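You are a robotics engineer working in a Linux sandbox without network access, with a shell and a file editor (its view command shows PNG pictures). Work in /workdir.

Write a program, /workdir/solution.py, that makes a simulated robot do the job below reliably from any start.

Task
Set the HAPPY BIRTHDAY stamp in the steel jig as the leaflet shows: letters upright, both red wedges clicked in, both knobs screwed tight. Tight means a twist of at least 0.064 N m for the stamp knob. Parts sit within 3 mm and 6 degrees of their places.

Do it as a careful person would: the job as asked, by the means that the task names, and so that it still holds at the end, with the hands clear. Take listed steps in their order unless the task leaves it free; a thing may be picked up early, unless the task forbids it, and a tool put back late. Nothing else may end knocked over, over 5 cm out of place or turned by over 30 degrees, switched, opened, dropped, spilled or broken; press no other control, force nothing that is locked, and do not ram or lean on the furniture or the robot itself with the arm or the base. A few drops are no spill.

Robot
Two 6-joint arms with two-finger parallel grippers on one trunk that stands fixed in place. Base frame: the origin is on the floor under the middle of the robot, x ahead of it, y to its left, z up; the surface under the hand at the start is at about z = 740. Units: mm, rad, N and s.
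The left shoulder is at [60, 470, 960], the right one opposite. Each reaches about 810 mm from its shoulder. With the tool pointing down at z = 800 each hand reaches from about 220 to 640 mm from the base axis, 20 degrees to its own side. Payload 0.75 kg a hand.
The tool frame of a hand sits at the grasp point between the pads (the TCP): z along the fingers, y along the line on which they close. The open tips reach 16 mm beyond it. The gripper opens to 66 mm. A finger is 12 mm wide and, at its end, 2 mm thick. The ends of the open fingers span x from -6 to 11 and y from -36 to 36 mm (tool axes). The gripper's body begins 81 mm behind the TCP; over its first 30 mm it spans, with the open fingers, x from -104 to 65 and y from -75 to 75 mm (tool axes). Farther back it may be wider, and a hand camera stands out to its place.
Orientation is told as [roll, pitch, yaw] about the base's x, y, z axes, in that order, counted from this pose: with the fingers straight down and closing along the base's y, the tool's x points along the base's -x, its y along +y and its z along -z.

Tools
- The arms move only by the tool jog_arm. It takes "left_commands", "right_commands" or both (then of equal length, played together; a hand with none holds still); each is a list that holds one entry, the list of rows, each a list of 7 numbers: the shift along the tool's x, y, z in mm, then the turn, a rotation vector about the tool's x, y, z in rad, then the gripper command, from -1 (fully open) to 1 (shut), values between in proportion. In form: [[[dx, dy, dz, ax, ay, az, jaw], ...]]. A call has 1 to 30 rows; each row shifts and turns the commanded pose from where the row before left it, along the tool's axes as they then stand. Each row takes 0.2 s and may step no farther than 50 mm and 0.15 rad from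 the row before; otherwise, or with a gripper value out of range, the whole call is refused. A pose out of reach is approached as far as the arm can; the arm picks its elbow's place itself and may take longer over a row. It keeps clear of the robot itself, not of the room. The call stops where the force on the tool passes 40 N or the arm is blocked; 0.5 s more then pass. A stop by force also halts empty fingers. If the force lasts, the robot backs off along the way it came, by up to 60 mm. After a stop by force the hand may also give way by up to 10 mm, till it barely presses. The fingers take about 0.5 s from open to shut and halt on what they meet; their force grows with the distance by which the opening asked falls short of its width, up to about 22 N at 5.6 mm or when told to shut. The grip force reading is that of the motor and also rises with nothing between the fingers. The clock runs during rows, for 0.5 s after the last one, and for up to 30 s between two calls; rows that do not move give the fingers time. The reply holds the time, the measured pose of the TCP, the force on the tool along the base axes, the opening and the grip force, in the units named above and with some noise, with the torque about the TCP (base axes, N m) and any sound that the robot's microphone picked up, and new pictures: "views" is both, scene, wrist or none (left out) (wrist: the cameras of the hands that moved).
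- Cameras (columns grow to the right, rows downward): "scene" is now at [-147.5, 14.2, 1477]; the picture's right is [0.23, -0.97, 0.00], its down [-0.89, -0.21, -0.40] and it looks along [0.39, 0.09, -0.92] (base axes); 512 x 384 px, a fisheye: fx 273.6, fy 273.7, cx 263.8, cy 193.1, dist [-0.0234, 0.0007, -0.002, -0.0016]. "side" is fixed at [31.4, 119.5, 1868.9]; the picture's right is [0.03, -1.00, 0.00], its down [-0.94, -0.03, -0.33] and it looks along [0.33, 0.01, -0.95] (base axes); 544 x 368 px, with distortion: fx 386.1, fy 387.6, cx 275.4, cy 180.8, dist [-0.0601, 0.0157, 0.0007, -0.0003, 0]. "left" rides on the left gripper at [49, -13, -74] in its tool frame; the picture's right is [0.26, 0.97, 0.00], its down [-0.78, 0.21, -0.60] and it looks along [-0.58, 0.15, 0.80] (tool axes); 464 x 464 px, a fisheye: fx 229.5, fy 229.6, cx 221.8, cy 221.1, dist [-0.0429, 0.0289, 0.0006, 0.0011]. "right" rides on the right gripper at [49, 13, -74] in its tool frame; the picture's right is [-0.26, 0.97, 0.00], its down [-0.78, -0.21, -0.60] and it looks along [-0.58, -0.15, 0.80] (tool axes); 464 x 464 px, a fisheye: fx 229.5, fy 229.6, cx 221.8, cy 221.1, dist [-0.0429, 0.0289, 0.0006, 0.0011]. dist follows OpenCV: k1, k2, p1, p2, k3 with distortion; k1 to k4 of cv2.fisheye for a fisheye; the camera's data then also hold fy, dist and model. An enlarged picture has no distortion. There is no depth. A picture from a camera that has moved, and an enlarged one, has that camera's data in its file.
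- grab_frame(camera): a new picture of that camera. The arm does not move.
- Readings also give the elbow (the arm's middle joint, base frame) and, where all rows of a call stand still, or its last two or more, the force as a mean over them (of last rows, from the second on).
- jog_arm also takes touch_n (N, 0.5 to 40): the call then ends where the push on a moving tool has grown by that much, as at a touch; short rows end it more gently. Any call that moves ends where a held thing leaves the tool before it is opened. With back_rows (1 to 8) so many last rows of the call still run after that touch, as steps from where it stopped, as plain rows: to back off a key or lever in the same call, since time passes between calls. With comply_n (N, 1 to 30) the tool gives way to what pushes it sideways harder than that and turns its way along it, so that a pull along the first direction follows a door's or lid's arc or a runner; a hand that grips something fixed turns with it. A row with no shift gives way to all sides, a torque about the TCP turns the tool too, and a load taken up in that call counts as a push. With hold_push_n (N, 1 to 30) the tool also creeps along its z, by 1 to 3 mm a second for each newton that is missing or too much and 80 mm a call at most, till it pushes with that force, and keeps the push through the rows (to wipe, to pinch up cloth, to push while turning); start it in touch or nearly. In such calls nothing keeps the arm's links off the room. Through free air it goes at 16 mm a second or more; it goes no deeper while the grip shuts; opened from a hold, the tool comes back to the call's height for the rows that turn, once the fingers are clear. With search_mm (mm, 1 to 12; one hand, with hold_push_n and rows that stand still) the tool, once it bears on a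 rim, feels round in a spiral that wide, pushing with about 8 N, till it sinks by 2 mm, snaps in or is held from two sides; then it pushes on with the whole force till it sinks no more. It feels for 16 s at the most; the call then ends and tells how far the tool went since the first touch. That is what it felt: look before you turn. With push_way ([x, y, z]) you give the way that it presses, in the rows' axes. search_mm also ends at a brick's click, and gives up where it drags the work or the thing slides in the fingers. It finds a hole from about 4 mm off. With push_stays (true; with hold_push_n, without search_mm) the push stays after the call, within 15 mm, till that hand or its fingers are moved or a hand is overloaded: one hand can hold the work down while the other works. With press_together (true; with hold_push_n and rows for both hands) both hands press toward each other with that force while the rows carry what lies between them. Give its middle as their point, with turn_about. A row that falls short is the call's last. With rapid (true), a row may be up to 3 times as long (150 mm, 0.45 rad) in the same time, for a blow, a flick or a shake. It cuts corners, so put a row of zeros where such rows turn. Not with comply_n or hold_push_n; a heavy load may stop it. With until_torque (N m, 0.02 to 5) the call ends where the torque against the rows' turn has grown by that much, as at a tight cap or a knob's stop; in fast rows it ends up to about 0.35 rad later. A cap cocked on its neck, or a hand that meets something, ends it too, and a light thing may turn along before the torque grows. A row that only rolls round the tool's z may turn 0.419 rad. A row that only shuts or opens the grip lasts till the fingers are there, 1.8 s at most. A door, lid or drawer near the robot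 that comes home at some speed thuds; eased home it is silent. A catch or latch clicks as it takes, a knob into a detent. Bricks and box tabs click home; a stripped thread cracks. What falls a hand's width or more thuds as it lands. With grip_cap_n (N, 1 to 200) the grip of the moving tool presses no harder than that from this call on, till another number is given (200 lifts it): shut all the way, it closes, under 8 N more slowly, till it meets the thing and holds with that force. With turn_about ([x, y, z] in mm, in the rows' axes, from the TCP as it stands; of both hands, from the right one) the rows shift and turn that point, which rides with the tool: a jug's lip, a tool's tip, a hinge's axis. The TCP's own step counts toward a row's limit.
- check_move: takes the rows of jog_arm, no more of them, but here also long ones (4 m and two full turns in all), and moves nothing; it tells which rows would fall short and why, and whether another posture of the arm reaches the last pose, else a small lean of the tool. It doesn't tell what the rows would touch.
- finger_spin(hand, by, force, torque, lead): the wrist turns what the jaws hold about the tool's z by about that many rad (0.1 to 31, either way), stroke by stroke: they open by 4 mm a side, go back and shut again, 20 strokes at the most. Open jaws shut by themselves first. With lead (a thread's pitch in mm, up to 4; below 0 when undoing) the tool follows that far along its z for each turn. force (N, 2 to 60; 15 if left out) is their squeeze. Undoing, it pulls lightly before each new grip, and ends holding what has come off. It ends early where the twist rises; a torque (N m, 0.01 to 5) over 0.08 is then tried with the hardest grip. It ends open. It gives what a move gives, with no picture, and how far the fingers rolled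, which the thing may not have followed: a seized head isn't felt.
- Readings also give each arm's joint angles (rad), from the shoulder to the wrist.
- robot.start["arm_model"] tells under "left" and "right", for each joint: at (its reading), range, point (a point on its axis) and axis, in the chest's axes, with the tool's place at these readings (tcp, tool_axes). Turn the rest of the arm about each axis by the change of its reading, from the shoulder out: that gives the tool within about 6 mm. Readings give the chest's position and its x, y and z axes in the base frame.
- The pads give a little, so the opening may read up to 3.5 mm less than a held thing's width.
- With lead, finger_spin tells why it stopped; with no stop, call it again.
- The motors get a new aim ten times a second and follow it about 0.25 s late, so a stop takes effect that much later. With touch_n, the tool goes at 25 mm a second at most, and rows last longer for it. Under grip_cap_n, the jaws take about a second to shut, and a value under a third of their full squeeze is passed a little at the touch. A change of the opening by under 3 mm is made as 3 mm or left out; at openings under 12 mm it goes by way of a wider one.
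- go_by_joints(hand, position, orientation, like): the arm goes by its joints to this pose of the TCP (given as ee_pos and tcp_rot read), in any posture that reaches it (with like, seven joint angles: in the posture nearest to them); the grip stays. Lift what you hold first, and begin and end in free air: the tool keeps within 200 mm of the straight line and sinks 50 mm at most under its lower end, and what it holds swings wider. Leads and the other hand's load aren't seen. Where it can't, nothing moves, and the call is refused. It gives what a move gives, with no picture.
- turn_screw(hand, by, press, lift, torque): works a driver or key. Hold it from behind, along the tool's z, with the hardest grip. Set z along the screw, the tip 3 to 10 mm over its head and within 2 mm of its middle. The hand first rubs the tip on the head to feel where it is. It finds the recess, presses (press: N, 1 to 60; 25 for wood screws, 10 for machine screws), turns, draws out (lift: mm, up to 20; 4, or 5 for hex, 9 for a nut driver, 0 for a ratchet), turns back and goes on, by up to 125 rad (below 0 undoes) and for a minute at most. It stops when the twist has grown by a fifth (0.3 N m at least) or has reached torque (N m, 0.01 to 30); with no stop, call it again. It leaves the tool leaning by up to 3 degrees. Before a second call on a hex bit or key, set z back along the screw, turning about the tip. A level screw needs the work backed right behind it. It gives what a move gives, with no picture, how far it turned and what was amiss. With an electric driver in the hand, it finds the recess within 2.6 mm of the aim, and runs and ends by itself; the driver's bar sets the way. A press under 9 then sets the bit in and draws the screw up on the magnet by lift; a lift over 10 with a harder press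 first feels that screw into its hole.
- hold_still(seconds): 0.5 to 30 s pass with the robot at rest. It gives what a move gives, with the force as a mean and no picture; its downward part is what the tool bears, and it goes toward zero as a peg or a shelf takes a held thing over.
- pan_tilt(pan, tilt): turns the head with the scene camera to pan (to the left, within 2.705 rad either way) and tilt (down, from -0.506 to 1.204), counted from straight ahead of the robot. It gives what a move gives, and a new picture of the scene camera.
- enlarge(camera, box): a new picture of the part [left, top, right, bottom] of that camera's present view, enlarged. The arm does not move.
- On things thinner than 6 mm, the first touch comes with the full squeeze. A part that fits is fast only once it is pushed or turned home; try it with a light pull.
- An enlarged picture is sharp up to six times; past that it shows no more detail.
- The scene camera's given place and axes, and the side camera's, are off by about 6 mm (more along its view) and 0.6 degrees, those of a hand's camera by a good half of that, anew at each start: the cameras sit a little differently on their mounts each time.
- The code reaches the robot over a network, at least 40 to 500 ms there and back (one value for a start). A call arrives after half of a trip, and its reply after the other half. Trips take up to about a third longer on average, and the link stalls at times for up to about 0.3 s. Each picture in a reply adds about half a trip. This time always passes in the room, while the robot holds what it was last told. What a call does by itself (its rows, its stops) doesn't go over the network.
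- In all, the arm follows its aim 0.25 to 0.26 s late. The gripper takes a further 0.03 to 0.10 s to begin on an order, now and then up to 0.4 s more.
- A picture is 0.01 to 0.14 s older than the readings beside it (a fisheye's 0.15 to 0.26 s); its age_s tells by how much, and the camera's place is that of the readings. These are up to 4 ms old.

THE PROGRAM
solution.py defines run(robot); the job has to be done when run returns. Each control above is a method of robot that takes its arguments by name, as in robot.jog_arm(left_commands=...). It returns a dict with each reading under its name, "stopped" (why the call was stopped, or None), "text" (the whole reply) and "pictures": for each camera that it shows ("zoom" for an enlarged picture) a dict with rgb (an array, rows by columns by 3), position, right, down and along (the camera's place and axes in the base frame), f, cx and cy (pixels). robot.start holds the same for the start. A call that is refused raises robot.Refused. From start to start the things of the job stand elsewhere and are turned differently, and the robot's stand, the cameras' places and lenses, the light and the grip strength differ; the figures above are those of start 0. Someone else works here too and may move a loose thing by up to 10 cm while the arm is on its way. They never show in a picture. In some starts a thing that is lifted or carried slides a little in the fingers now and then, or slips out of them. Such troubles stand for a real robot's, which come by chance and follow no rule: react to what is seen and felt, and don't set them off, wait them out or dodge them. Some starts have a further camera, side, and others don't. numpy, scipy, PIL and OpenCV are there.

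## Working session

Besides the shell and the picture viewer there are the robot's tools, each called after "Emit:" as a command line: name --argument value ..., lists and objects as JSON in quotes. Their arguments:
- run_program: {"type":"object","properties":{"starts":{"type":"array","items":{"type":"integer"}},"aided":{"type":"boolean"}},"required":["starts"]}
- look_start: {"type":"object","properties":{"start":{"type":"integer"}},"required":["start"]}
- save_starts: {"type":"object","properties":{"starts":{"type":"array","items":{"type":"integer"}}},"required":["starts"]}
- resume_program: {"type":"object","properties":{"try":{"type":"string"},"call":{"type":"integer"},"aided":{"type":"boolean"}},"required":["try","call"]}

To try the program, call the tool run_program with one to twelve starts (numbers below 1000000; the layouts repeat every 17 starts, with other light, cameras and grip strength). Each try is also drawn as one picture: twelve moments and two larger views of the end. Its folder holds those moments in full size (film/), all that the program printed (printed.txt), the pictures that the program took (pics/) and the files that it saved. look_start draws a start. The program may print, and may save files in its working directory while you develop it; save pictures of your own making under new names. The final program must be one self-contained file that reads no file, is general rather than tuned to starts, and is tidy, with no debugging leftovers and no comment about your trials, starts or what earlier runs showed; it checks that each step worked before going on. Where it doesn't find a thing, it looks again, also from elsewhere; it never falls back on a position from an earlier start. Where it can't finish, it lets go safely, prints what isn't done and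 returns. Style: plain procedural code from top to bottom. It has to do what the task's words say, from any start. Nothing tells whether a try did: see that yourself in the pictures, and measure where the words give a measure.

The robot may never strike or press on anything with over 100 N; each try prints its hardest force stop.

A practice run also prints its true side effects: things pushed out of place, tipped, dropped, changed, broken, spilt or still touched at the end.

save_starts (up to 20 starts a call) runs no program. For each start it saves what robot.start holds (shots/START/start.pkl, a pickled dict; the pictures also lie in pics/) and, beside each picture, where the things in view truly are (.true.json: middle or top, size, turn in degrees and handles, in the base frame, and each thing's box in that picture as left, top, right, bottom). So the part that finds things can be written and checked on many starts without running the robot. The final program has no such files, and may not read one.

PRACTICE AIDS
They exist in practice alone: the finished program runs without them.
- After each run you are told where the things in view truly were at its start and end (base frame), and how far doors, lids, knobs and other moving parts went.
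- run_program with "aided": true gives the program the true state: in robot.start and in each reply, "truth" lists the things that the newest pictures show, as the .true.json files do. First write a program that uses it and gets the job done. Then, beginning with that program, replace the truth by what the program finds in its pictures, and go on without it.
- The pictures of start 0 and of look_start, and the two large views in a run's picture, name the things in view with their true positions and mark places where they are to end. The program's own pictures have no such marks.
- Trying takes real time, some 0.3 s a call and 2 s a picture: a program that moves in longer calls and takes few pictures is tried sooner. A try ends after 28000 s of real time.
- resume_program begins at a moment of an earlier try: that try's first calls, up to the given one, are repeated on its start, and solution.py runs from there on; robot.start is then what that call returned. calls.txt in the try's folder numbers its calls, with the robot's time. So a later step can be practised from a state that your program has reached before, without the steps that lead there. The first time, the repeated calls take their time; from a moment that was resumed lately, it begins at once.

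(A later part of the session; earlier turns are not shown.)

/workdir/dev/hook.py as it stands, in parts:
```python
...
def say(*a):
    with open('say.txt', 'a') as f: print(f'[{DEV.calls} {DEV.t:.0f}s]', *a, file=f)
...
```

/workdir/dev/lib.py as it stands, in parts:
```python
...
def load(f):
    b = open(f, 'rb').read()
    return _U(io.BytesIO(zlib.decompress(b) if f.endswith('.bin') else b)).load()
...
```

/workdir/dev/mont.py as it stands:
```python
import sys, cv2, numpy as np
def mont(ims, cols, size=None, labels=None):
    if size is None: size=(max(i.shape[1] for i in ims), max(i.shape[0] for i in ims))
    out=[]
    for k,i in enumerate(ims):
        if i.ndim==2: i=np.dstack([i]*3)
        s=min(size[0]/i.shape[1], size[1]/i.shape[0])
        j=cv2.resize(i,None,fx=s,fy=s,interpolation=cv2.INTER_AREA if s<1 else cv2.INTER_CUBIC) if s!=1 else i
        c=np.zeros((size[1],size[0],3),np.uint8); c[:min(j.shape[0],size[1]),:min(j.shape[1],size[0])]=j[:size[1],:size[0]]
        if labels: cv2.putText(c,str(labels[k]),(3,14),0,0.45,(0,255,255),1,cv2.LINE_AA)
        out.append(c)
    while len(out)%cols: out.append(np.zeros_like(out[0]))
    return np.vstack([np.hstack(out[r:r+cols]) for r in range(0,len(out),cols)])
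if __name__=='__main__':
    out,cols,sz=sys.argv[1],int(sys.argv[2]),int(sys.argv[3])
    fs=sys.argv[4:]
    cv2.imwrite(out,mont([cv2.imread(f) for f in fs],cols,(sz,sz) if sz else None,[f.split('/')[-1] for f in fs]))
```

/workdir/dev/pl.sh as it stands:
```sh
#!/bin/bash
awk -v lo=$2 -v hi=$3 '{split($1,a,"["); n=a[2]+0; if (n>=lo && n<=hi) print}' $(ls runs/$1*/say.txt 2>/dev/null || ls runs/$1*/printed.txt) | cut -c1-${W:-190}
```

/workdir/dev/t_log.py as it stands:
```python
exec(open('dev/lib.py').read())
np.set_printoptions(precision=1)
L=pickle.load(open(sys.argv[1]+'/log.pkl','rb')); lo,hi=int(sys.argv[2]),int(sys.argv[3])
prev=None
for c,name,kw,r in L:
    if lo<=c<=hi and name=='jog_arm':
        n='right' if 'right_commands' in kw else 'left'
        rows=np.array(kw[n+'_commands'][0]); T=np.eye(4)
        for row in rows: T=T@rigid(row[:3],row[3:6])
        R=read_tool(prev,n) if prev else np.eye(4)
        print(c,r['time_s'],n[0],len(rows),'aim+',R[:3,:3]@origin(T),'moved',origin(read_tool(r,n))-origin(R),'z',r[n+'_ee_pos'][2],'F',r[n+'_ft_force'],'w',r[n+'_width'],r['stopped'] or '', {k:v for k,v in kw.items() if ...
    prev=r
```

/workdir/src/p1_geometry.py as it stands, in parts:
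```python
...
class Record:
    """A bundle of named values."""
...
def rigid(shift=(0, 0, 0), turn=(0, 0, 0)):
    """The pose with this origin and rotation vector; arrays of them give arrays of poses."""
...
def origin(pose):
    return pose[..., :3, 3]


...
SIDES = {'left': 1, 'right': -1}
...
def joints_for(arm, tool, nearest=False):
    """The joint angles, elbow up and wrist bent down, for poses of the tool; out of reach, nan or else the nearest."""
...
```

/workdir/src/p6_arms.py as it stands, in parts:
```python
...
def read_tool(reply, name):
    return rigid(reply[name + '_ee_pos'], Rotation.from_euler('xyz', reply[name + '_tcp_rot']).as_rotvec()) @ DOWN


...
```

```bash
cd /workdir && cat > dev/t_seat.py <<'EOF'
import re,glob,numpy as np
np.set_printoptions(precision=2,suppress=True)
A=[]
for d in sorted(glob.glob('runs/03[4-9]*')+glob.glob('runs/04*')):
    try: S=open(d+'/say.txt').read().splitlines()
    except Exception: continue
    step=''
    for s in S:
        m=re.search(r'STEP \d+ (\w+)',s)
        if m: step=m.group(1)
        m=re.search(r'fit (\w) frame share ([\d.]+) \[(.*?)\] \[(.*?)\] z',s)
        if m and step in('set_stamp','set_wedge','set_knob'):
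            A.append((float(m.group(2)),*map(float,m.group(3).split()),*map(float,m.group(4).split()),step=='set_knob'))
            a=A[-1]
            if a[0]<0.6 or abs(a[3])>2.6: print(d,step,s[:100])
A=np.array(A)
for k in (0,1):
    B=A[A[:,-1]==k]
    print(len(B)); print(np.percentile(B,[0.1,1,5,50,95,99,99.9],axis=0))
EOF
python3 dev/t_seat.py | tail -60
```

```text
runs/034_start158 set_knob [875 1761s]   fit l frame share 0.56 [ 0.29 -0.81 -0.59] [ 0.06 -0.16  0.16] z 7.4 w 66.0
runs/034_start161 set_knob [977 2292s]   fit r frame share 0.59 [-1.37 -0.58  0.29] [-0.05 -0.08  0.09] z 8.3 w 26.2
runs/034_start162 set_knob [1046 2552s]   fit l frame share 0.77 [ 0.97  2.42 -2.71] [-0.25 -0.22 -0.05] z 5.4 w 44.6
runs/034_start165 set_wedge [809 1649s]   fit r frame share 0.54 [-0.11  0.78 -0.11] [-0.24  0.24  0.23] z 8.0 w 65.9
runs/034_start165 set_knob [1126 2396s]   fit r frame share 0.58 [-0.76  0.2   0.81] [0.02 0.13 0.2 ] z 9.0 w 44.3
runs/034_start166 set_knob [815 1869s]   fit l frame share 0.88 [-0.16  0.43  3.29] [-1.05 -0.09 -0.1 ] z 11.5 w 66.0
runs/034_start167 set_wedge [798 1733s]   fit r frame share 0.55 [-0.51 -0.04 -0.1 ] [-0.03  0.2  -0.22] z 8.0 w 18.5
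runs/034_start167 set_wedge [813 1763s]   fit r frame share 0.58 [-2.37 -0.89 -0.93] [0.06 0.31 0.11] z 7.1 w 65.9
runs/035_start169 set_wedge [773 1608s]   fit r frame share 0.55 [-1.64 -0.56  0.17] [0.01 0.02 0.11] z 8.2 w 66.1
runs/035_start169 set_knob [1190 2554s]   fit r frame share 0.58 [-1.23 -0.41  0.82] [ 0.22  0.23 -0.43] z 8.8 w 44.5
runs/035_start169 set_knob [1204 2599s]   fit r frame share 0.56 [-1.08 -0.39  0.8 ] [ 0.24  0.2  -0.52] z 8.8 w 44.5
runs/035_start169 set_knob [1211 2621s]   fit r frame share 0.58 [-1.08 -0.42  0.6 ] [ 0.17  0.2  -0.47] z 8.6 w 44.5
runs/035_start169 set_knob [1228 2660s]   fit r frame share 0.50 [-0.42 -0.07  1.37] [ 0.42  0.39 -0.78] z 9.4 w 44.5
runs/035_start169 set_knob [1237 2673s]   fit r frame share 0.52 [-0.46  0.26  0.79] [ 0.23  0.08 -0.6 ] z 8.8 w 44.5
runs/035_start170 set_knob [864 2003s]   fit r frame share 0.97 [ 0.37 -0.55  2.95] [ 0.15 -0.12  0.48] z 10.9 w 26.4
runs/035_start170 set_knob [868 2008s]   fit r frame share 1.00 [ 0.86 -1.05  3.18] [ 0.16 -0.11  0.6 ] z 11.2 w 26.4
runs/035_start171 set_wedge [774 1566s]   fit r frame share 0.58 [ 0.5   0.23 -0.22] [-0.06 -0.07 -0.22] z 7.8 w 18.3
runs/035_start171 set_knob [1036 2203s]   fit l frame share 0.00 [0. 0. 0.] [0. 0. 0.] z 8.0 w 66.0
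runs/035_start173 set_wedge [764 1548s]   fit r frame share 0.57 [ 0.14  0.89 -0.3 ] [-0.35  0.3  -0.01] z 7.8 w 66.0
runs/035_start178 set_wedge [785 1655s]   fit r frame share 0.54 [-1.41  0.46  0.16] [0.03 0.25 0.2 ] z 8.2 w 66.1
runs/035_start178 set_knob [1042 2291s]   fit r frame share 0.59 [-0.46  0.53  0.19] [ 0.14  0.04 -0.32] z 8.2 w 26.3
runs/035_start180 set_wedge [836 1658s]   fit r frame share 0.58 [-0.94  0.1   0.25] [-0.09  0.17 -0.02] z 8.4 w 66.1
runs/035_start180 set_knob [1259 2667s]   fit r frame share 0.58 [-1.24 -0.07  0.63] [ 0.22  0.05 -0.15] z 8.8 w 44.4
runs/039_start181 set_knob [1129 2325s]   fit r frame share 0.58 [-1.45 -0.91  0.61] [-0.02  0.06 -0.29] z 8.7 w 26.5
runs/039_start181 set_knob [1152 2371s]   fit r frame share 0.54 [-0.57 -0.14  0.32] [ 0.04  0.09 -0.22] z 8.5 w 44.5
runs/039_start181 set_knob [1173 2434s]   fit r frame share 0.54 [-1.23 -0.49  0.28] [0.13 0.09 0.04] z 8.4 w 44.5
runs/039_start181 set_knob [1187 2475s]   fit r frame share 0.53 [-1.04 -0.66  0.25] [ 0.04  0.09 -0.13] z 8.4 w 44.1
runs/039_start181 set_knob [1194 2493s]   fit r frame share 0.58 [-1.24 -0.33 -0.1 ] [0.02 0.01 0.  ] z 8.0 w 44.5
runs/039_start185 set_knob [1102 2281s]   fit r frame share 0.58 [-1.11  0.64 -0.02] [-0.19  0.07  0.25] z 8.1 w 66.1
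runs/039_start185 set_knob [1217 2603s]   fit r frame share 0.58 [-1.4   0.04  0.48] [ 0.17  0.05 -0.04] z 8.6 w 44.2
runs/039_start186 set_wedge [754 1555s]   fit r frame share 0.55 [ 0.54 -1.06 -0.  ] [-0.3  -0.16  0.01] z 8.0 w 65.7
runs/039_start187 set_wedge [699 1422s]   fit r frame share 0.58 [-0.23  1.83  0.39] [ 0.12  0.02 -0.02] z 8.5 w 18.5
runs/039_start187 set_knob [1099 2428s]   fit r frame share 0.59 [-1.96  0.53  0.43] [0.24 0.15 0.12] z 8.5 w 43.5
runs/040_start194 set_knob [1018 2348s]   fit l frame share 0.54 [0.82 0.91 0.37] [-0.   -0.24  0.07] z 8.5 w 44.2
runs/040_start195 set_knob [921 2149s]   fit r frame share 0.33 [-0.44  0.    0.9 ] [ 0.08 -0.   -0.83] z 8.8 w 44.4
runs/040_start195 set_knob [927 2159s]   fit r frame share 0.51 [-0.17 -1.07  4.47] [0.26 0.15 0.35] z 12.4 w 66.0
runs/040_start195 set_knob [932 2168s]   fit r frame share 0.29 [-0.14  1.   -0.76] [-0.   -0.02 -0.59] z 7.2 w 66.0
runs/040_start195 set_knob [937 2177s]   fit r frame share 0.30 [-0.54  0.    0.2 ] [ 0.05  0.01 -0.62] z 8.1 w 66.0
runs/040_start195 set_knob [942 2186s]   fit r frame share 0.48 [-0.93  0.78  4.81] [0.29 0.03 0.02] z 12.7 w 66.0
runs/040_start204 set_knob [1091 2423s]   fit r frame share 0.56 [-1.47  0.3   0.07] [-0.04  0.16 -0.11] z 8.1 w 44.5
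2456
[[ 0.55 -1.87 -1.01 -1.65 -0.83 -0.54 -0.43  0.  ]
 [ 0.63 -1.53 -0.54 -1.09 -0.63 -0.39 -0.26  0.  ]
 [ 0.75 -1.17 -0.01 -0.61 -0.45 -0.27 -0.13  0.  ]
 [ 0.91 -0.26  1.02  0.04 -0.1   0.1   0.11  0.  ]
 [ 0.98  0.72  1.84  0.7   0.23  0.49  0.36  0.  ]
 [ 0.99  1.03  2.04  1.09  0.41  0.65  0.46  0.  ]
 [ 1.    1.34  2.33  1.56  0.56  0.87  0.58  0.  ]]
2213
[[ 0.31 -2.41 -1.76 -2.29 -0.69 -0.71 -0.77  1.  ]
 [ 0.58 -2.   -1.3  -1.39 -0.46 -0.5  -0.56  1.  ]
 [ 0.64 -1.68 -0.7  -0.88 -0.24 -0.36 -0.41  1.  ]
 [ 0.81 -0.46  0.61  0.09  0.    0.09  0.    1.  ]
 [ 1.    0.97  1.72  1.03  0.3   0.34  0.29  1.  ]
 [ 1.    1.59  2.27  1.78  0.48  0.48  0.4   1.  ]
 [ 1.    2.48  2.99  3.27  0.82  0.69  0.6   1.  ]]
```

```bash
cd /workdir && cat > dev/t_aim.py <<'EOF'
exec(open('dev/lib.py').read())
np.set_printoptions(precision=1,suppress=True,linewidth=200)
L=pickle.load(open(sys.argv[1]+'/log.pkl','rb')); n=sys.argv[2]; lo,hi=int(sys.argv[3]),int(sys.argv[4])
arm=Record(shoulder=np.array([60.0,470*SIDES[n],960]))
aim=None; prev=None
for c,name,kw,r in L:
    if n+'_ee_pos' not in r: continue
    if aim is None: aim=read_tool(r,n)
    if name=='jog_arm' and n+'_commands' in kw:
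        for row in kw[n+'_commands'][0]: aim=aim@rigid(row[:3],row[3:6])
        if r['stopped']: aim=read_tool(r,n)
        if lo<=c<=hi:
            q=joints_for(arm,read_tool(r,n),True); qa=joints_for(arm,aim,True)
            print(c,'%.1f'%(r['time_s']-prev['time_s']),len(kw[n+'_commands'][0]),'aim-meas',origin(aim)-origin(read_tool(r,n)),'dq',1e3*(qa-q),'el %.3f'%q[2],r[n+'_ft_force'],r[n+'_width'],(r['stopped'] or '')[:20], r['text'][:0])
    prev=r
EOF
python3 dev/t_aim.py runs/040_start195 right 895 935; python3 dev/t_aim.py runs/040_start198 right 150 186
```

```text
Traceback (most recent call last):
  File "/workdir/dev/t_aim.py", line 14, in <module>
    print(c,'%.1f'%(r['time_s']-prev['time_s']),len(kw[n+'_commands'][0]),'aim-meas',origin(aim)-origin(read_tool(r,n)),'dq',1e3*(qa-q),'el %.3f'%q[2],r[n+'_ft_force'],r[n+'_width'],(r['stopped'] or '')[:20], r['text'][:0])
                                                                                                                                                                                                                 ~^^^^^^^^
KeyError: 'text'
Traceback (most recent call last):
  File "/workdir/dev/t_aim.py", line 14, in <module>
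    print(c,'%.1f'%(r['time_s']-prev['time_s']),len(kw[n+'_commands'][0]),'aim-meas',origin(aim)-origin(read_tool(r,n)),'dq',1e3*(qa-q),'el %.3f'%q[2],r[n+'_ft_force'],r[n+'_width'],(r['stopped'] or '')[:20], r['text'][:0])
                                                                                                                                                                                                                 ~^^^^^^^^
KeyError: 'text'
```

```bash
cd /workdir && sed -i "s/, r\['text'\]\[:0\])/)/" dev/t_aim.py; python3 dev/t_aim.py runs/040_start195 right 895 935; python3 dev/t_aim.py runs/040_start198 right 150 186
```

```text
895 1.6 4 aim-meas [-1.   4.9 -0.8] dq [  6.7   7.5 -12.3   0.3  -5.7   4.2] el 0.626 [-17.3, -17.8, -1.6] 26.4 
896 2.7 4 aim-meas [-0.9  5.7  0.9] dq [  8.5   3.9 -10.9  -2.4  -8.1   5.2] el 0.624 [9.2, 9.4, 0.5] 44.2 
897 6.3 28 aim-meas [ 0.6  7.  13.1] dq [  6.5 -25.9   6.9   1.9 -18.8  -4.8] el 0.661 [-4.0, -6.1, -4.4] 44.2 
899 2.0 3 aim-meas [ 1.1  5.9 11.8] dq [  4.6 -26.4  12.5   2.1 -22.4  -4.3] el 0.670 [15.2, 16.5, -1.0] 44.2 
900 1.9 4 aim-meas [ 1.1  6.  12.1] dq [  4.  -23.4   5.4   4.2 -16.4  -1.3] el 0.678 [5.2, 7.0, 0.0] 26.4 
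901 7.6 27 aim-meas [0. 0. 0.] dq [0. 0. 0. 0. 0. 0.] el 0.649 [-16.0, -16.4, -2.7] 26.4 stopped in row 27 (r
902 1.8 5 aim-meas [0.5 1.2 8.5] dq [ -0.3 -14.9   0.7   2.9   3.3   2.7] el 0.684 [16.0, 19.1, 0.1] 26.4 
903 1.6 4 aim-meas [0.6 1.4 4.7] dq [ 0.1 -8.5  0.9  2.  -2.5  0.1] el 0.683 [-2.0, -3.4, -1.5] 26.4 
904 1.8 4 aim-meas [0.6 1.3 4.5] dq [ 0.  -8.8  2.2  2.  -3.4  0. ] el 0.681 [-0.4, 0.6, -0.7] 44.2 
905 6.8 30 aim-meas [ 1.5  2.6 17.1] dq [  1.2 -31.7   4.8  -0.3   1.   -5. ] el 0.685 [12.4, 12.9, -3.4] 44.2 
906 1.0 1 aim-meas [ 1.5  2.5 16.8] dq [  1.1 -31.9   6.2  -0.3  -0.2  -5.1] el 0.684 [11.4, 11.6, -4.0] 44.2 
908 2.0 3 aim-meas [-0.9 -0.5 -6.6] dq [  0.2  19.3 -15.5   1.2  10.   -2.5] el 0.686 [-15.4, -17.5, 0.3] 44.2 
909 1.7 4 aim-meas [-1.3 -1.1 -6.6] dq [ 0.1 11.5 -0.2  1.2  0.4 -2.6] el 0.671 [-14.7, -16.2, 0.6] 26.4 
910 6.3 27 aim-meas [ 2.4 -1.1  6.6] dq [ -3.7 -18.5  14.2  -2.   -8.2   4.7] el 0.648 [-11.3, -12.9, -4.1] 26.4 
911 1.6 4 aim-meas [1.4 0.2 6.5] dq [-0.6 -6.3 -9.4 -2.9 10.  -2.7] el 0.651 [-10.6, -12.1, -3.2] 26.4 
912 2.3 4 aim-meas [1.8 0.1 6.8] dq [-0.7 -7.  -9.1 -4.5  9.1 -2.6] el 0.651 [9.7, 9.9, 1.3] 44.4 
913 6.5 28 aim-meas [ 1.9  2.9 16.8] dq [  0.4 -22.6 -12.1   1.2  12.8  -6.5] el 0.691 [17.9, 20.6, -3.2] 44.4 
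915 1.9 3 aim-meas [ 0.7 -2.8 -4.8] dq [ -4.5  17.  -17.2   1.2  16.6  -0.6] el 0.672 [-16.3, -17.4, 0.3] 44.4 
916 1.8 4 aim-meas [ 0.5 -2.9 -4.7] dq [-4.4  8.2 -0.3  1.2  3.4 -1.4] el 0.655 [-0.2, 0.1, 4.7] 26.4 
917 10.7 27 aim-meas [ 1.4 -0.9  6.2] dq [ -1.8 -24.9  28.3  -2.9 -17.6   4.7] el 0.617 [-12.2, -13.3, -4.0] 26.4 
918 1.6 4 aim-meas [-0.5 -1.6 -2.4] dq [-1.8 -1.8 11.8  1.6 -4.3 -4.8] el 0.572 [-16.8, -18.7, -3.6] 26.4 
919 2.4 4 aim-meas [-0.8 -2.1 -4.4] dq [ -1.3  -3.9  22.6  -0.5 -12.   -5.1] el 0.561 [1.6, 3.8, 1.1] 44.4 
920 6.4 28 aim-meas [ 0.9  2.  13.2] dq [  0.9 -28.9  12.4   0.5  -5.7  -4.3] el 0.650 [-4.6, -4.9, -3.4] 44.4 
922 1.9 3 aim-meas [ 1.1 -1.   2.7] dq [ -1.7   2.3 -13.6  -2.5  14.6  -4.3] el 0.643 [-10.0, -10.4, -1.6] 44.4 
923 1.6 4 aim-meas [-0.2 -2.3 -4.5] dq [-1.8  3.5  8.2 -1.5 -2.4 -4.4] el 0.621 [-14.8, -17.1, 0.1] 44.4 
924 2.0 6 aim-meas [ 2.7  1.5 20.7] dq [ -1.6 -33.2  -4.1  -0.3   7.4  -4.7] el 0.573 [-0.2, 0.0, -6.4] 44.4 
925 2.0 4 aim-meas [ 2.2  1.  18.8] dq [ -2.2 -33.3   2.5   1.6   3.9  -5.3] el 0.566 [5.8, 6.6, -3.7] 66.0 
926 2.7 9 aim-meas [ 0.4 -2.1 -7. ] dq [-3.2 17.  -9.7  0.8  6.9 -2.9] el 0.642 [-7.5, -6.9, 1.4] 66.0 
928 2.0 3 aim-meas [1.9 0.4 9.8] dq [ -2.5 -13.5  -6.6   1.5   7.6  -6.2] el 0.661 [14.4, 16.7, -0.9] 44.0 
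929 1.6 4 aim-meas [1.8 0.5 9.7] dq [ -2.3 -13.4  -6.5   1.5   7.4  -6. ] el 0.661 [12.8, 14.9, -0.5] 44.0 
930 2.2 4 aim-meas [2.2 0.7 9.9] dq [ -1.9 -13.4  -7.1  -0.5   6.   -5.4] el 0.661 [8.3, 9.1, 1.1] 66.0 
931 2.9 9 aim-meas [-1.6 -1.3 -8.5] dq [ 0.2 14.   1.   0.8  1.3 -0.2] el 0.605 [-7.0, -8.5, 1.7] 66.0 
933 1.9 3 aim-meas [ 1.1 -0.5  8.8] dq [ -2.1 -15.6   1.1   0.6   4.9  -4.8] el 0.605 [15.0, 15.0, 0.2] 44.0 
934 1.7 4 aim-meas [ 1.2 -0.5  8.8] dq [ -2.2 -15.    0.    0.6   5.4  -4.9] el 0.606 [13.1, 14.6, 0.7] 44.0 
935 3.0 4 aim-meas [ 1.5 -0.8  8.7] dq [ -1.9 -15.2   0.7  -2.4   4.8  -4.4] el 0.605 [0.7, 1.3, 0.4] 66.0 
151 1.8 3 aim-meas [ 1.6  5.4 15.7] dq [  3.8 -32.3  11.    3.9 -10.6   0.8] el 0.850 [-13.3, -11.3, -3.4] 20.7 
152 1.8 4 aim-meas [ 0.7  4.4 14.4] dq [  3.9 -33.5  18.    2.8 -12.8   1.3] el 0.843 [-6.3, -6.2, -2.2] 31.8 
153 2.3 8 aim-meas [ 2.3  5.3 25. ] dq [  2.9 -45.2   5.1   3.6  -3.9  -2.1] el 0.827 [1.4, -0.4, -5.3] 31.8 
154 1.7 4 aim-meas [ 2.   5.  24.1] dq [  3.5 -43.6   4.9   1.9  -2.6  -1.2] el 0.828 [4.0, 4.6, -4.6] 65.9 
156 8.1 30 aim-meas [-0.  -1.6  3.5] dq [ -2.2 -16.9  22.3   0.3 -10.5  -4.9] el 0.611 [11.6, 1.6, 2.3] 65.9 
158 2.1 4 aim-meas [ 0.4 -1.4  5.9] dq [ -2.6 -17.4  15.7   1.6  -4.4  -4.6] el 0.617 [12.4, 3.1, 1.2] 28.9 
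159 2.0 6 aim-meas [-1.8 -3.4 -3.3] dq [ -4.4  -8.5  27.2   0.1 -11.3 -14.2] el 0.610 [4.8, 0.9, 3.4] 28.9 
160 1.5 4 aim-meas [ 0.2 -4.1 -0.4] dq [ -5.8 -12.   25.2  -0.3 -15.1  -9.3] el 0.614 [-14.4, -1.9, 4.0] 28.9 
161 1.3 3 aim-meas [ 4.2 -3.3 22.9] dq [ -6.3 -56.8  40.4   2.1 -17.7 -15.2] el 0.588 [-4.6, -0.1, -4.3] 28.9 
162 1.6 4 aim-meas [ -5.4  -6.7 -11. ] dq [ -5.6  -8.1  48.7  -9.  -18.1 -22.7] el 0.613 [19.4, 3.4, 11.0] 29.2 
163 1.3 3 aim-meas [ -6.   -7.1 -18.2] dq [ -3.5   9.7  34.6 -18.8 -15.3 -19.9] el 0.623 [-17.9, -4.3, 13.3] 29.2 
164 1.3 3 aim-meas [ -6.8 -10.8 -22. ] dq [ -8.1  15.6  33.9 -22.8 -11.  -11.1] el 0.608 [-20.6, -3.1, 15.4] 29.2 
165 1.4 3 aim-meas [-2.2 -6.7 -4.3] dq [ -5.4 -13.2  36.4 -14.2 -14.5 -13.8] el 0.607 [18.1, 3.8, 7.9] 29.2 
166 1.5 4 aim-meas [-2.1 -6.7 -4.3] dq [ -5.4 -13.1  36.1 -14.3 -14.7 -12.8] el 0.607 [16.0, 3.3, 7.3] 29.2 
167 1.9 6 aim-meas [ 5.8 -2.1 27.8] dq [ -4.4 -59.9  29.6  -1.  -14.6  -9.4] el 0.592 [-3.8, -0.7, -5.8] 28.9 
168 1.7 4 aim-meas [ 4.8 -2.2 25.1] dq [ -3.9 -58.6  35.5  -1.9 -17.8  -7.8] el 0.587 [-3.8, -0.4, -5.1] 65.9 
169 6.8 30 aim-meas [-4.  -3.4  8.9] dq [ -3.8 -25.5   2.9  -8.6   9.1   1.7] el 1.590 [13.5, 1.4, 2.6] 65.9 
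170 5.1 22 aim-meas [-2.3 -2.  -3. ] dq [  4.9   7.3   5.2 -15.4   6.2   9.1] el 2.281 [1.4, 1.4, 2.6] 65.9 
178 20.0 30 aim-meas [1.2 1.5 0.6] dq [ 4.   3.6 -8.1 -3.7  1.4 -5.6] el 1.235 [-15.6, -2.1, -3.8] 65.9 
179 5.3 23 aim-meas [-1.9 -1.1 -2.1] dq [-0.2 -7.  20.2 -2.1 -7.1 -8. ] el 0.574 [0.7, -0.4, 3.5] 65.9 
181 2.2 4 aim-meas [ 0.2 -0.8  5.2] dq [-0.7 -7.  -3.9 -3.3 10.5 -2.4] el 0.598 [0.5, 0.1, 0.6] 28.9 
182 2.3 8 aim-meas [-2.1 -1.6 -5. ] dq [-0.9 -2.5 20.  -2.9 -8.3 -0.4] el 0.510 [-20.0, -3.7, 4.7] 28.9 
183 1.6 4 aim-meas [-3.7  0.3 -9.2] dq [ 2.7  8.6 11.4 -3.2 -4.4  5. ] el 0.536 [-8.0, -0.7, 5.6] 28.9 
184 1.4 3 aim-meas [0. 0. 0.] dq [0. 0. 0. 0. 0. 0.] el 0.511 [11.5, 2.9, 1.0] 28.9 stopped in row 3 (ri
185 1.4 3 aim-meas [2.  0.7 6.2] dq [ 0.1 -7.4 -4.5  1.5  0.3 -0.1] el 0.516 [17.4, 2.6, 1.3] 28.9 
186 1.5 4 aim-meas [2.2 0.7 6.4] dq [-0.3 -5.9 -7.8  2.4  2.   0.2] el 0.519 [13.8, 2.4, 0.0] 28.9 
```

```bash
cd /workdir && cat > dev/t_elbow.py <<'EOF'
exec(open('dev/lib.py').read())
import glob,re
picks=[]
for d in sorted(glob.glob('runs/02[89]*')+glob.glob('runs/03[2-9]*')+glob.glob('runs/04*')):
    try: L=pickle.load(open(d+'/log.pkl','rb')); S=open(d+'/say.txt').read().splitlines()
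    except Exception: continue
    R={c:(name,kw,r) for c,name,kw,r in L}
    steps=[(int(m.group(1)),m.group(2)) for m in (re.match(r'\[(\d+) .*STEP \d+ (\w+)',s) for s in S) if m]
    def step(c): return ([s for k,s in steps if k<c] or ['-'])[-1]
    w={'left':66,'right':66}
    for c,name,kw,r in L:
        if name!='jog_arm': continue
        n='right' if 'right_commands' in kw else 'left'
        if r[n+'_grasp_force']>15 and w[n]-r[n+'_width']>4 and r[n+'_width']>8 and w[n]!=44 and abs(w[n]-44.3)>0.6: picks.append(r[n+'_joint angles'][3])
        w[n]=r[n+'_width']
    for s in S:
        m=re.match(r'\[(\d+) .*TROUBLE (.*)',s)
        if m and ('does not get' in s or 'stopped' in s):
            c=int(m.group(1)); name,kw,r=R[c]; n='right' if 'right_commands' in kw else 'left'
            print(d[5:],c,step(c),m.group(2)[:40],'el %.2f'%r[n+'_joint angles'][3],r[n+'_ee_pos'],r[n+'_width'])
print(np.histogram(picks,[0.3,0.5,0.55,0.6,0.65,0.7,0.8,0.9,1,1.2,3]))
EOF
python3 dev/t_elbow.py
```

```text
028_start128 976 set_knob the left hand does not get where it is s el 0.57 [503.3, 62.8, 820.0] 44.3
028_start128 1023 set_knob the left hand does not get where it is s el 0.59 [502.0, 65.1, 810.9] 44.2
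029_start135 81 set_frame the right arm was stopped: stopped in ro el 1.00 [677.5, -284.8, 887.2] 0.0
029_start135 108 set_frame the right arm was stopped: stopped in ro el 0.89 [704.2, -339.5, 838.2] 20.8
029_start135 111 set_frame the right arm was stopped: stopped in ro el 0.90 [704.1, -339.0, 842.6] 20.8
029_start135 114 set_frame the right arm was stopped: stopped in ro el 0.90 [704.5, -338.7, 845.2] 20.8
029_start135 117 set_frame the right arm was stopped: stopped in ro el 0.90 [703.8, -336.7, 853.9] 20.8
029_start136 85 set_frame the right arm was stopped: stopped in ro el 0.74 [589.3, -204.1, 814.3] 0.0
029_start140 1311 set_knob the knob does not get tight  el 0.58 [455.8, 16.0, 812.4] 44.2
029_start140 2390 set_knob the knob does not get tight  el 0.59 [455.2, 16.0, 813.1] 44.4
029_start140 3487 set_knob the knob does not get tight  el 0.63 [456.4, 17.8, 811.6] 44.4
029_start140 4579 set_knob the knob does not get tight  el 0.63 [456.2, 17.4, 815.0] 44.2
029_start140 5654 set_knob the knob does not get tight  el 0.63 [457.0, 18.1, 813.6] 44.4
029_start140 6720 set_knob the knob does not get tight  el 0.65 [453.4, 17.0, 810.7] 44.4
029_start140 7803 set_knob the knob does not get tight  el 0.63 [455.5, 18.2, 811.7] 44.2
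029_start140 8889 set_knob the knob does not get tight  el 0.64 [454.9, 17.8, 811.8] 44.2
032_start147 166 set_stamp the right hand does not get where it is  el 0.62 [653.5, -271.9, 790.5] 29.2
034_start164 137 set_frame the right arm was stopped: stopped in ro el 1.88 [470.4, -488.3, 836.6] 0.0
037_start171 1020 set_knob the left arm was stopped: stopped in row el 0.99 [544.5, 384.8, 865.4] 0.0
040_start198 164 set_stamp the right hand does not get where it is  el 0.61 [655.3, -270.2, 790.9] 29.2
040_start198 184 set_stamp the right arm was stopped: stopped in ro el 0.51 [660.3, -270.5, 798.9] 28.9
040_start198 204 set_stamp the right arm was stopped: stopped in ro el 0.52 [660.5, -270.9, 795.8] 28.9
040_start198 223 set_stamp the right arm was stopped: stopped in ro el 0.49 [662.9, -270.4, 807.9] 28.9
040_start198 242 set_stamp the right arm was stopped: stopped in ro el 0.50 [659.9, -270.2, 802.9] 28.9
040_start198 263 set_stamp the right arm was stopped: stopped in ro el 0.52 [659.9, -271.3, 794.7] 28.9
040_start198 283 set_stamp the right arm was stopped: stopped in ro el 0.50 [662.7, -270.8, 806.5] 28.9
040_start204 722 set_wedge the right hand does not get where it is  el 1.70 [465.9, -96.9, 822.0] 18.5
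(array([   3,   10,   37,   47,   22,   77,  183,  247,  335, 2042]), array([0.3 , 0.5 , 0.55, 0.6 , 0.65, 0.7 , 0.8 , 0.9 , 1.  , 1.2 , 3.  ]))
```

```bash
cd /workdir && W=170 dev/pl.sh 040_start204 690 790 | head -50; python3 dev/t_log.py runs/040_start204 710 726 | cut -c1-150
```

```text
[691 1464s]     settle 4 [0.07 0.75 0.33] [ 0.25  0.37 -0.35]
[694 1468s]   fit r stampYH share 0.88 [-0.46  0.46 -0.1 ] [-0.07  0.11  0.13] z 34.9 w 18.8
[696 1472s]   fit r stampYH share 0.74 [-0.01 -0.22  0.15] [0.23 0.55 0.14] z 59.5 w 18.8
[696 1472s]   fit r stampYH share 0.74 [-0.   -0.    0.01] [ 0.02 -0.    0.03] z 59.5 w 18.8
[696 1472s]   fit r frame share 0.86 [-0.5   0.98  0.2 ] [-0.01  0.39  0.13] z 8.2 w 18.8
[698 1474s]   fit r stampYH share 0.89 [ 0.12  0.05 -0.21] [-0.19 -0.21  0.03] z 34.4 w 18.8
[698 1474s]   fit r frame share 0.79 [-0.17  0.91 -0.26] [-0.31  0.35  0.  ] z 7.8 w 18.8
[700 1480s]     glide 3 miss [-0.16 -0.1   1.32] [-0.07 -0.22  0.01] [-10.2, -9.2, 2.3]
[701 1481s]     glide 1 miss [ 0.08 -1.98 -1.  ] [-0.35 -0.11 -0.07] [-3.4, -1.6, 5.0]
[702 1483s]     glide 1 miss [ 0.12  0.44 -0.34] [-0.29 -0.23  0.01] [-11.0, -11.2, 5.5]
[707 1489s]   fit r frame share 0.90 [-0.23  1.04 -0.13] [-0.39  0.23  0.1 ] z 7.9 w 65.8
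[707 1489s]   fit r stampY share 0.70 [ 0.43 -0.1   0.49] [-1.18 -0.58  0.18] z 8.8 w 65.8
[707 1489s]   IN FRAME [ 0.61 -0.47  0.49] [-1.18 -0.58  0.18]
[707 1489s] STEP 19 set_wedge 21.0
[707 1489s] PLAN wedge None [ 270. -322.] ('right', 'tilt 40', np.float64(19.5), 4.5, True, array([475., -98.]), 6.1)
[707 1489s] PLAN wedge None [ 410. -389.] ('right', 'tilt 0', np.float64(37.6), 4.5, False, array([ 319., -125.]), 9.4)
[709 1494s]   fit r wedge share 0.70 [0.71 0.24 0.29] [-0.72 -0.13 -0.29] z 6.9 w 65.8
[709 1494s]   fit r wedge share 0.62 [-0.21 -0.31  0.2 ] [-1.95 -0.53 -0.35] z 6.9 w 65.8
[718 1508s]   fit r wedgeH share 0.81 [-0.38  0.28 -1.37] [-0.29  4.07 -0.24] z 62.4 w 18.4
[720 1513s]   fit r wedgeH share 0.87 [0.31 0.24 0.34] [ 0.29 -5.28 -0.76] z 53.0 w 18.4
[720 1513s]   fit r frame share 0.80 [-0.43  1.04  0.39] [0.01 0.24 0.25] z 8.4 w 18.4
[722 1517s] TROUBLE the right hand does not get where it is sent 
[723 1518s]   ASIDE wedge
[724 1518s]   fit r wedgeH share 0.83 [-0.07  0.04 -0.17] [-0.99  0.7   1.05] z 45.7 w 18.5
[740 1542s] survey {'leaflet': 0, 'jig': 0, 'frame': 0, 'wedge': 2, 'knob': 2} EKL []
[740 1542s] PLAN wedge None [ 310. -194.] ('right', 'tilt 45', np.float64(19.5), 4.5, True, array([475., -98.]), 5.7)
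[740 1542s] PLAN wedge None [ 410. -389.] ('right', 'tilt 0', np.float64(37.6), 4.5, False, array([267., -96.]), 9.6)
[742 1553s]   fit r wedge share 0.79 [-0.52  1.02  0.6 ] [ 0.71  0.35 -0.3 ] z 6.9 w 66.0
[742 1553s]   fit r wedge share 0.52 [-0.13  0.02  0.97] [ 1.21  0.36 -0.28] z 8.8 w 66.0
[749 1564s]   fit r wedgeH share 0.97 [ 1.27  0.46 -0.12] [-0.08 -0.08  1.02] z 61.1 w 18.5
[751 1570s]   fit r wedgeH share 0.84 [-0.05  0.09  0.09] [-0.01 -0.3  -0.06] z 55.5 w 18.5
[751 1570s]   fit r frame share 0.69 [-0.31  1.02  0.41] [0.04 0.2  0.05] z 8.4 w 18.5
[753 1572s]   fit r wedgeH share 0.83 [-0.09 -0.13  0.09] [-0.44  0.18 -0.13] z 35.7 w 18.5
[753 1572s]   fit r frame share 0.90 [-0.79  1.31  0.28] [-0.12  0.2   0.31] z 8.3 w 18.5
[756 1580s]     glide 3 miss [0.54 0.07 1.21] [-0.05 -0.17  0.33] [-10.0, -4.3, 3.3]
[757 1582s]     glide 1 miss [-0.75  1.27 -1.38] [ 0.07 -0.21  0.35] [-15.7, -9.5, 10.4]
[764 1597s]   fit r frame share 0.70 [-1.75  0.7  -0.86] [ 0.02  0.35 -0.04] z 7.2 w 66.0
[764 1597s]   fit r wedge share 0.72 [1.21 0.9  2.41] [ 0.    0.15 -0.2 ] z 10.4 w 66.0
[764 1597s]   IN FRAME [1.16 0.91 2.41] [ 0.    0.15 -0.2 ]
[769 1604s] PRESS 5 [-7.4, -5.9, 10.1]
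[770 1606s] REPLY jog_arm {} None ['heard: snap']
[770 1606s] PRESS 9 [12.2, 10.7, 15.4]
[773 1611s] STEP 20 set_wedge -21.0
[773 1611s] PLAN wedge None [ 410. -389.] ('right', 'tilt 0', np.float64(37.6), 4.5, False, array([ 303., -102.]), 9.6)
[777 1632s]   fit r wedge share 0.95 [ 0.25 -0.63  0.86] [ 0.03 -0.14  0.35] z 7.4 w 66.0
[777 1632s]   fit r wedge share 0.60 [-0.2   0.41  1.41] [-0.12  0.45  0.36] z 8.9 w 66.0
[785 1644s]   fit r wedgeH share 0.98 [-0.06  0.75  0.09] [ 0.26 -0.39 -0.16] z 60.2 w 36.3
[787 1649s]   fit r wedgeH share 0.88 [-0.11 -0.05 -0.09] [-0.31 -0.2  -0.13] z 55.7 w 36.3
710 1496.5 r 4 aim+ [0. 0. 0.] moved [-0.4 -0.3 -0.3] z 809.2 F [0.9, -0.3, 3.7] w 28.8  
711 1498.7 r 8 aim+ [  5.1   2.8 -35.7] moved [  1.9   0.  -35.2] z 774.0 F [-5.4, -3.6, 4.5] w 28.8  
712 1500.1 r 4 aim+ [ 0.3 -2.1 -9.3] moved [-0.2 -0.4 -8.5] z 765.5 F [-2.7, -2.1, 4.0] w 28.8  
713 1501.5 r 4 aim+ [-0.2 -0.6 -9.8] moved [ -0.9  -2.2 -11. ] z 754.5 F [-7.4, -3.7, 4.9] w 28.8  
714 1502.8 r 3 aim+ [ 6.1  7.1 13.6] moved [3.  3.2 1.6] z 756.1 F [-2.4, -2.0, -5.9] w 28.8  
715 1504.0 r 3 aim+ [-4.9 -3.7 -1.3] moved [-3.1 -1.6 -0.3] z 755.8 F [6.4, 3.8, -6.8] w 28.8  
716 1505.6 r 4 aim+ [0. 0. 0.] moved [-0.1  0.   0.3] z 756.1 F [3.9, 2.6, -1.1] w 18.4  
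717 1508.0 r 9 aim+ [ 1.8 -1.  53.3] moved [ 0.2 -2.1 53. ] z 809.1 F [1.6, 1.1, -7.1] w 18.4  
719 1513.3 r 22 aim+ [161.2 203.6   4.8] moved [163.4 205.1  20.1] z 829.2 F [-9.7, -4.9, 4.1] w 18.4  
721 1515.8 r 7 aim+ [-6.3  4.1  1.8] moved [-6.6  3.3 -6.5] z 822.7 F [7.8, 3.3, -2.1] w 18.4  
722 1517.2 r 4 aim+ [ -0.8  -4.7 -27.3] moved [ 2.5  1.9 -0.7] z 822.0 F [-11.3, -7.7, 17.8] w 18.5  
723 1518.4 r 3 aim+ [ 1.9  5.1 18. ] moved [0.1 0.3 0.1] z 822.1 F [-1.5, -2.1, 5.1] w 18.5  
725 1524.2 r 24 aim+ [-173.8  -57.1  -18.2] moved [-170.8  -59.2  -19.2] z 802.9 F [-4.5, -9.1, 3.9] w 18.4  
726 1526.9 r 10 aim+ [ -0.9   4.2 -39.4] moved [ -2.2   2.2 -37.6] z 765.3 F [-4.8, -8.7, 4.4] w 18.4  
```

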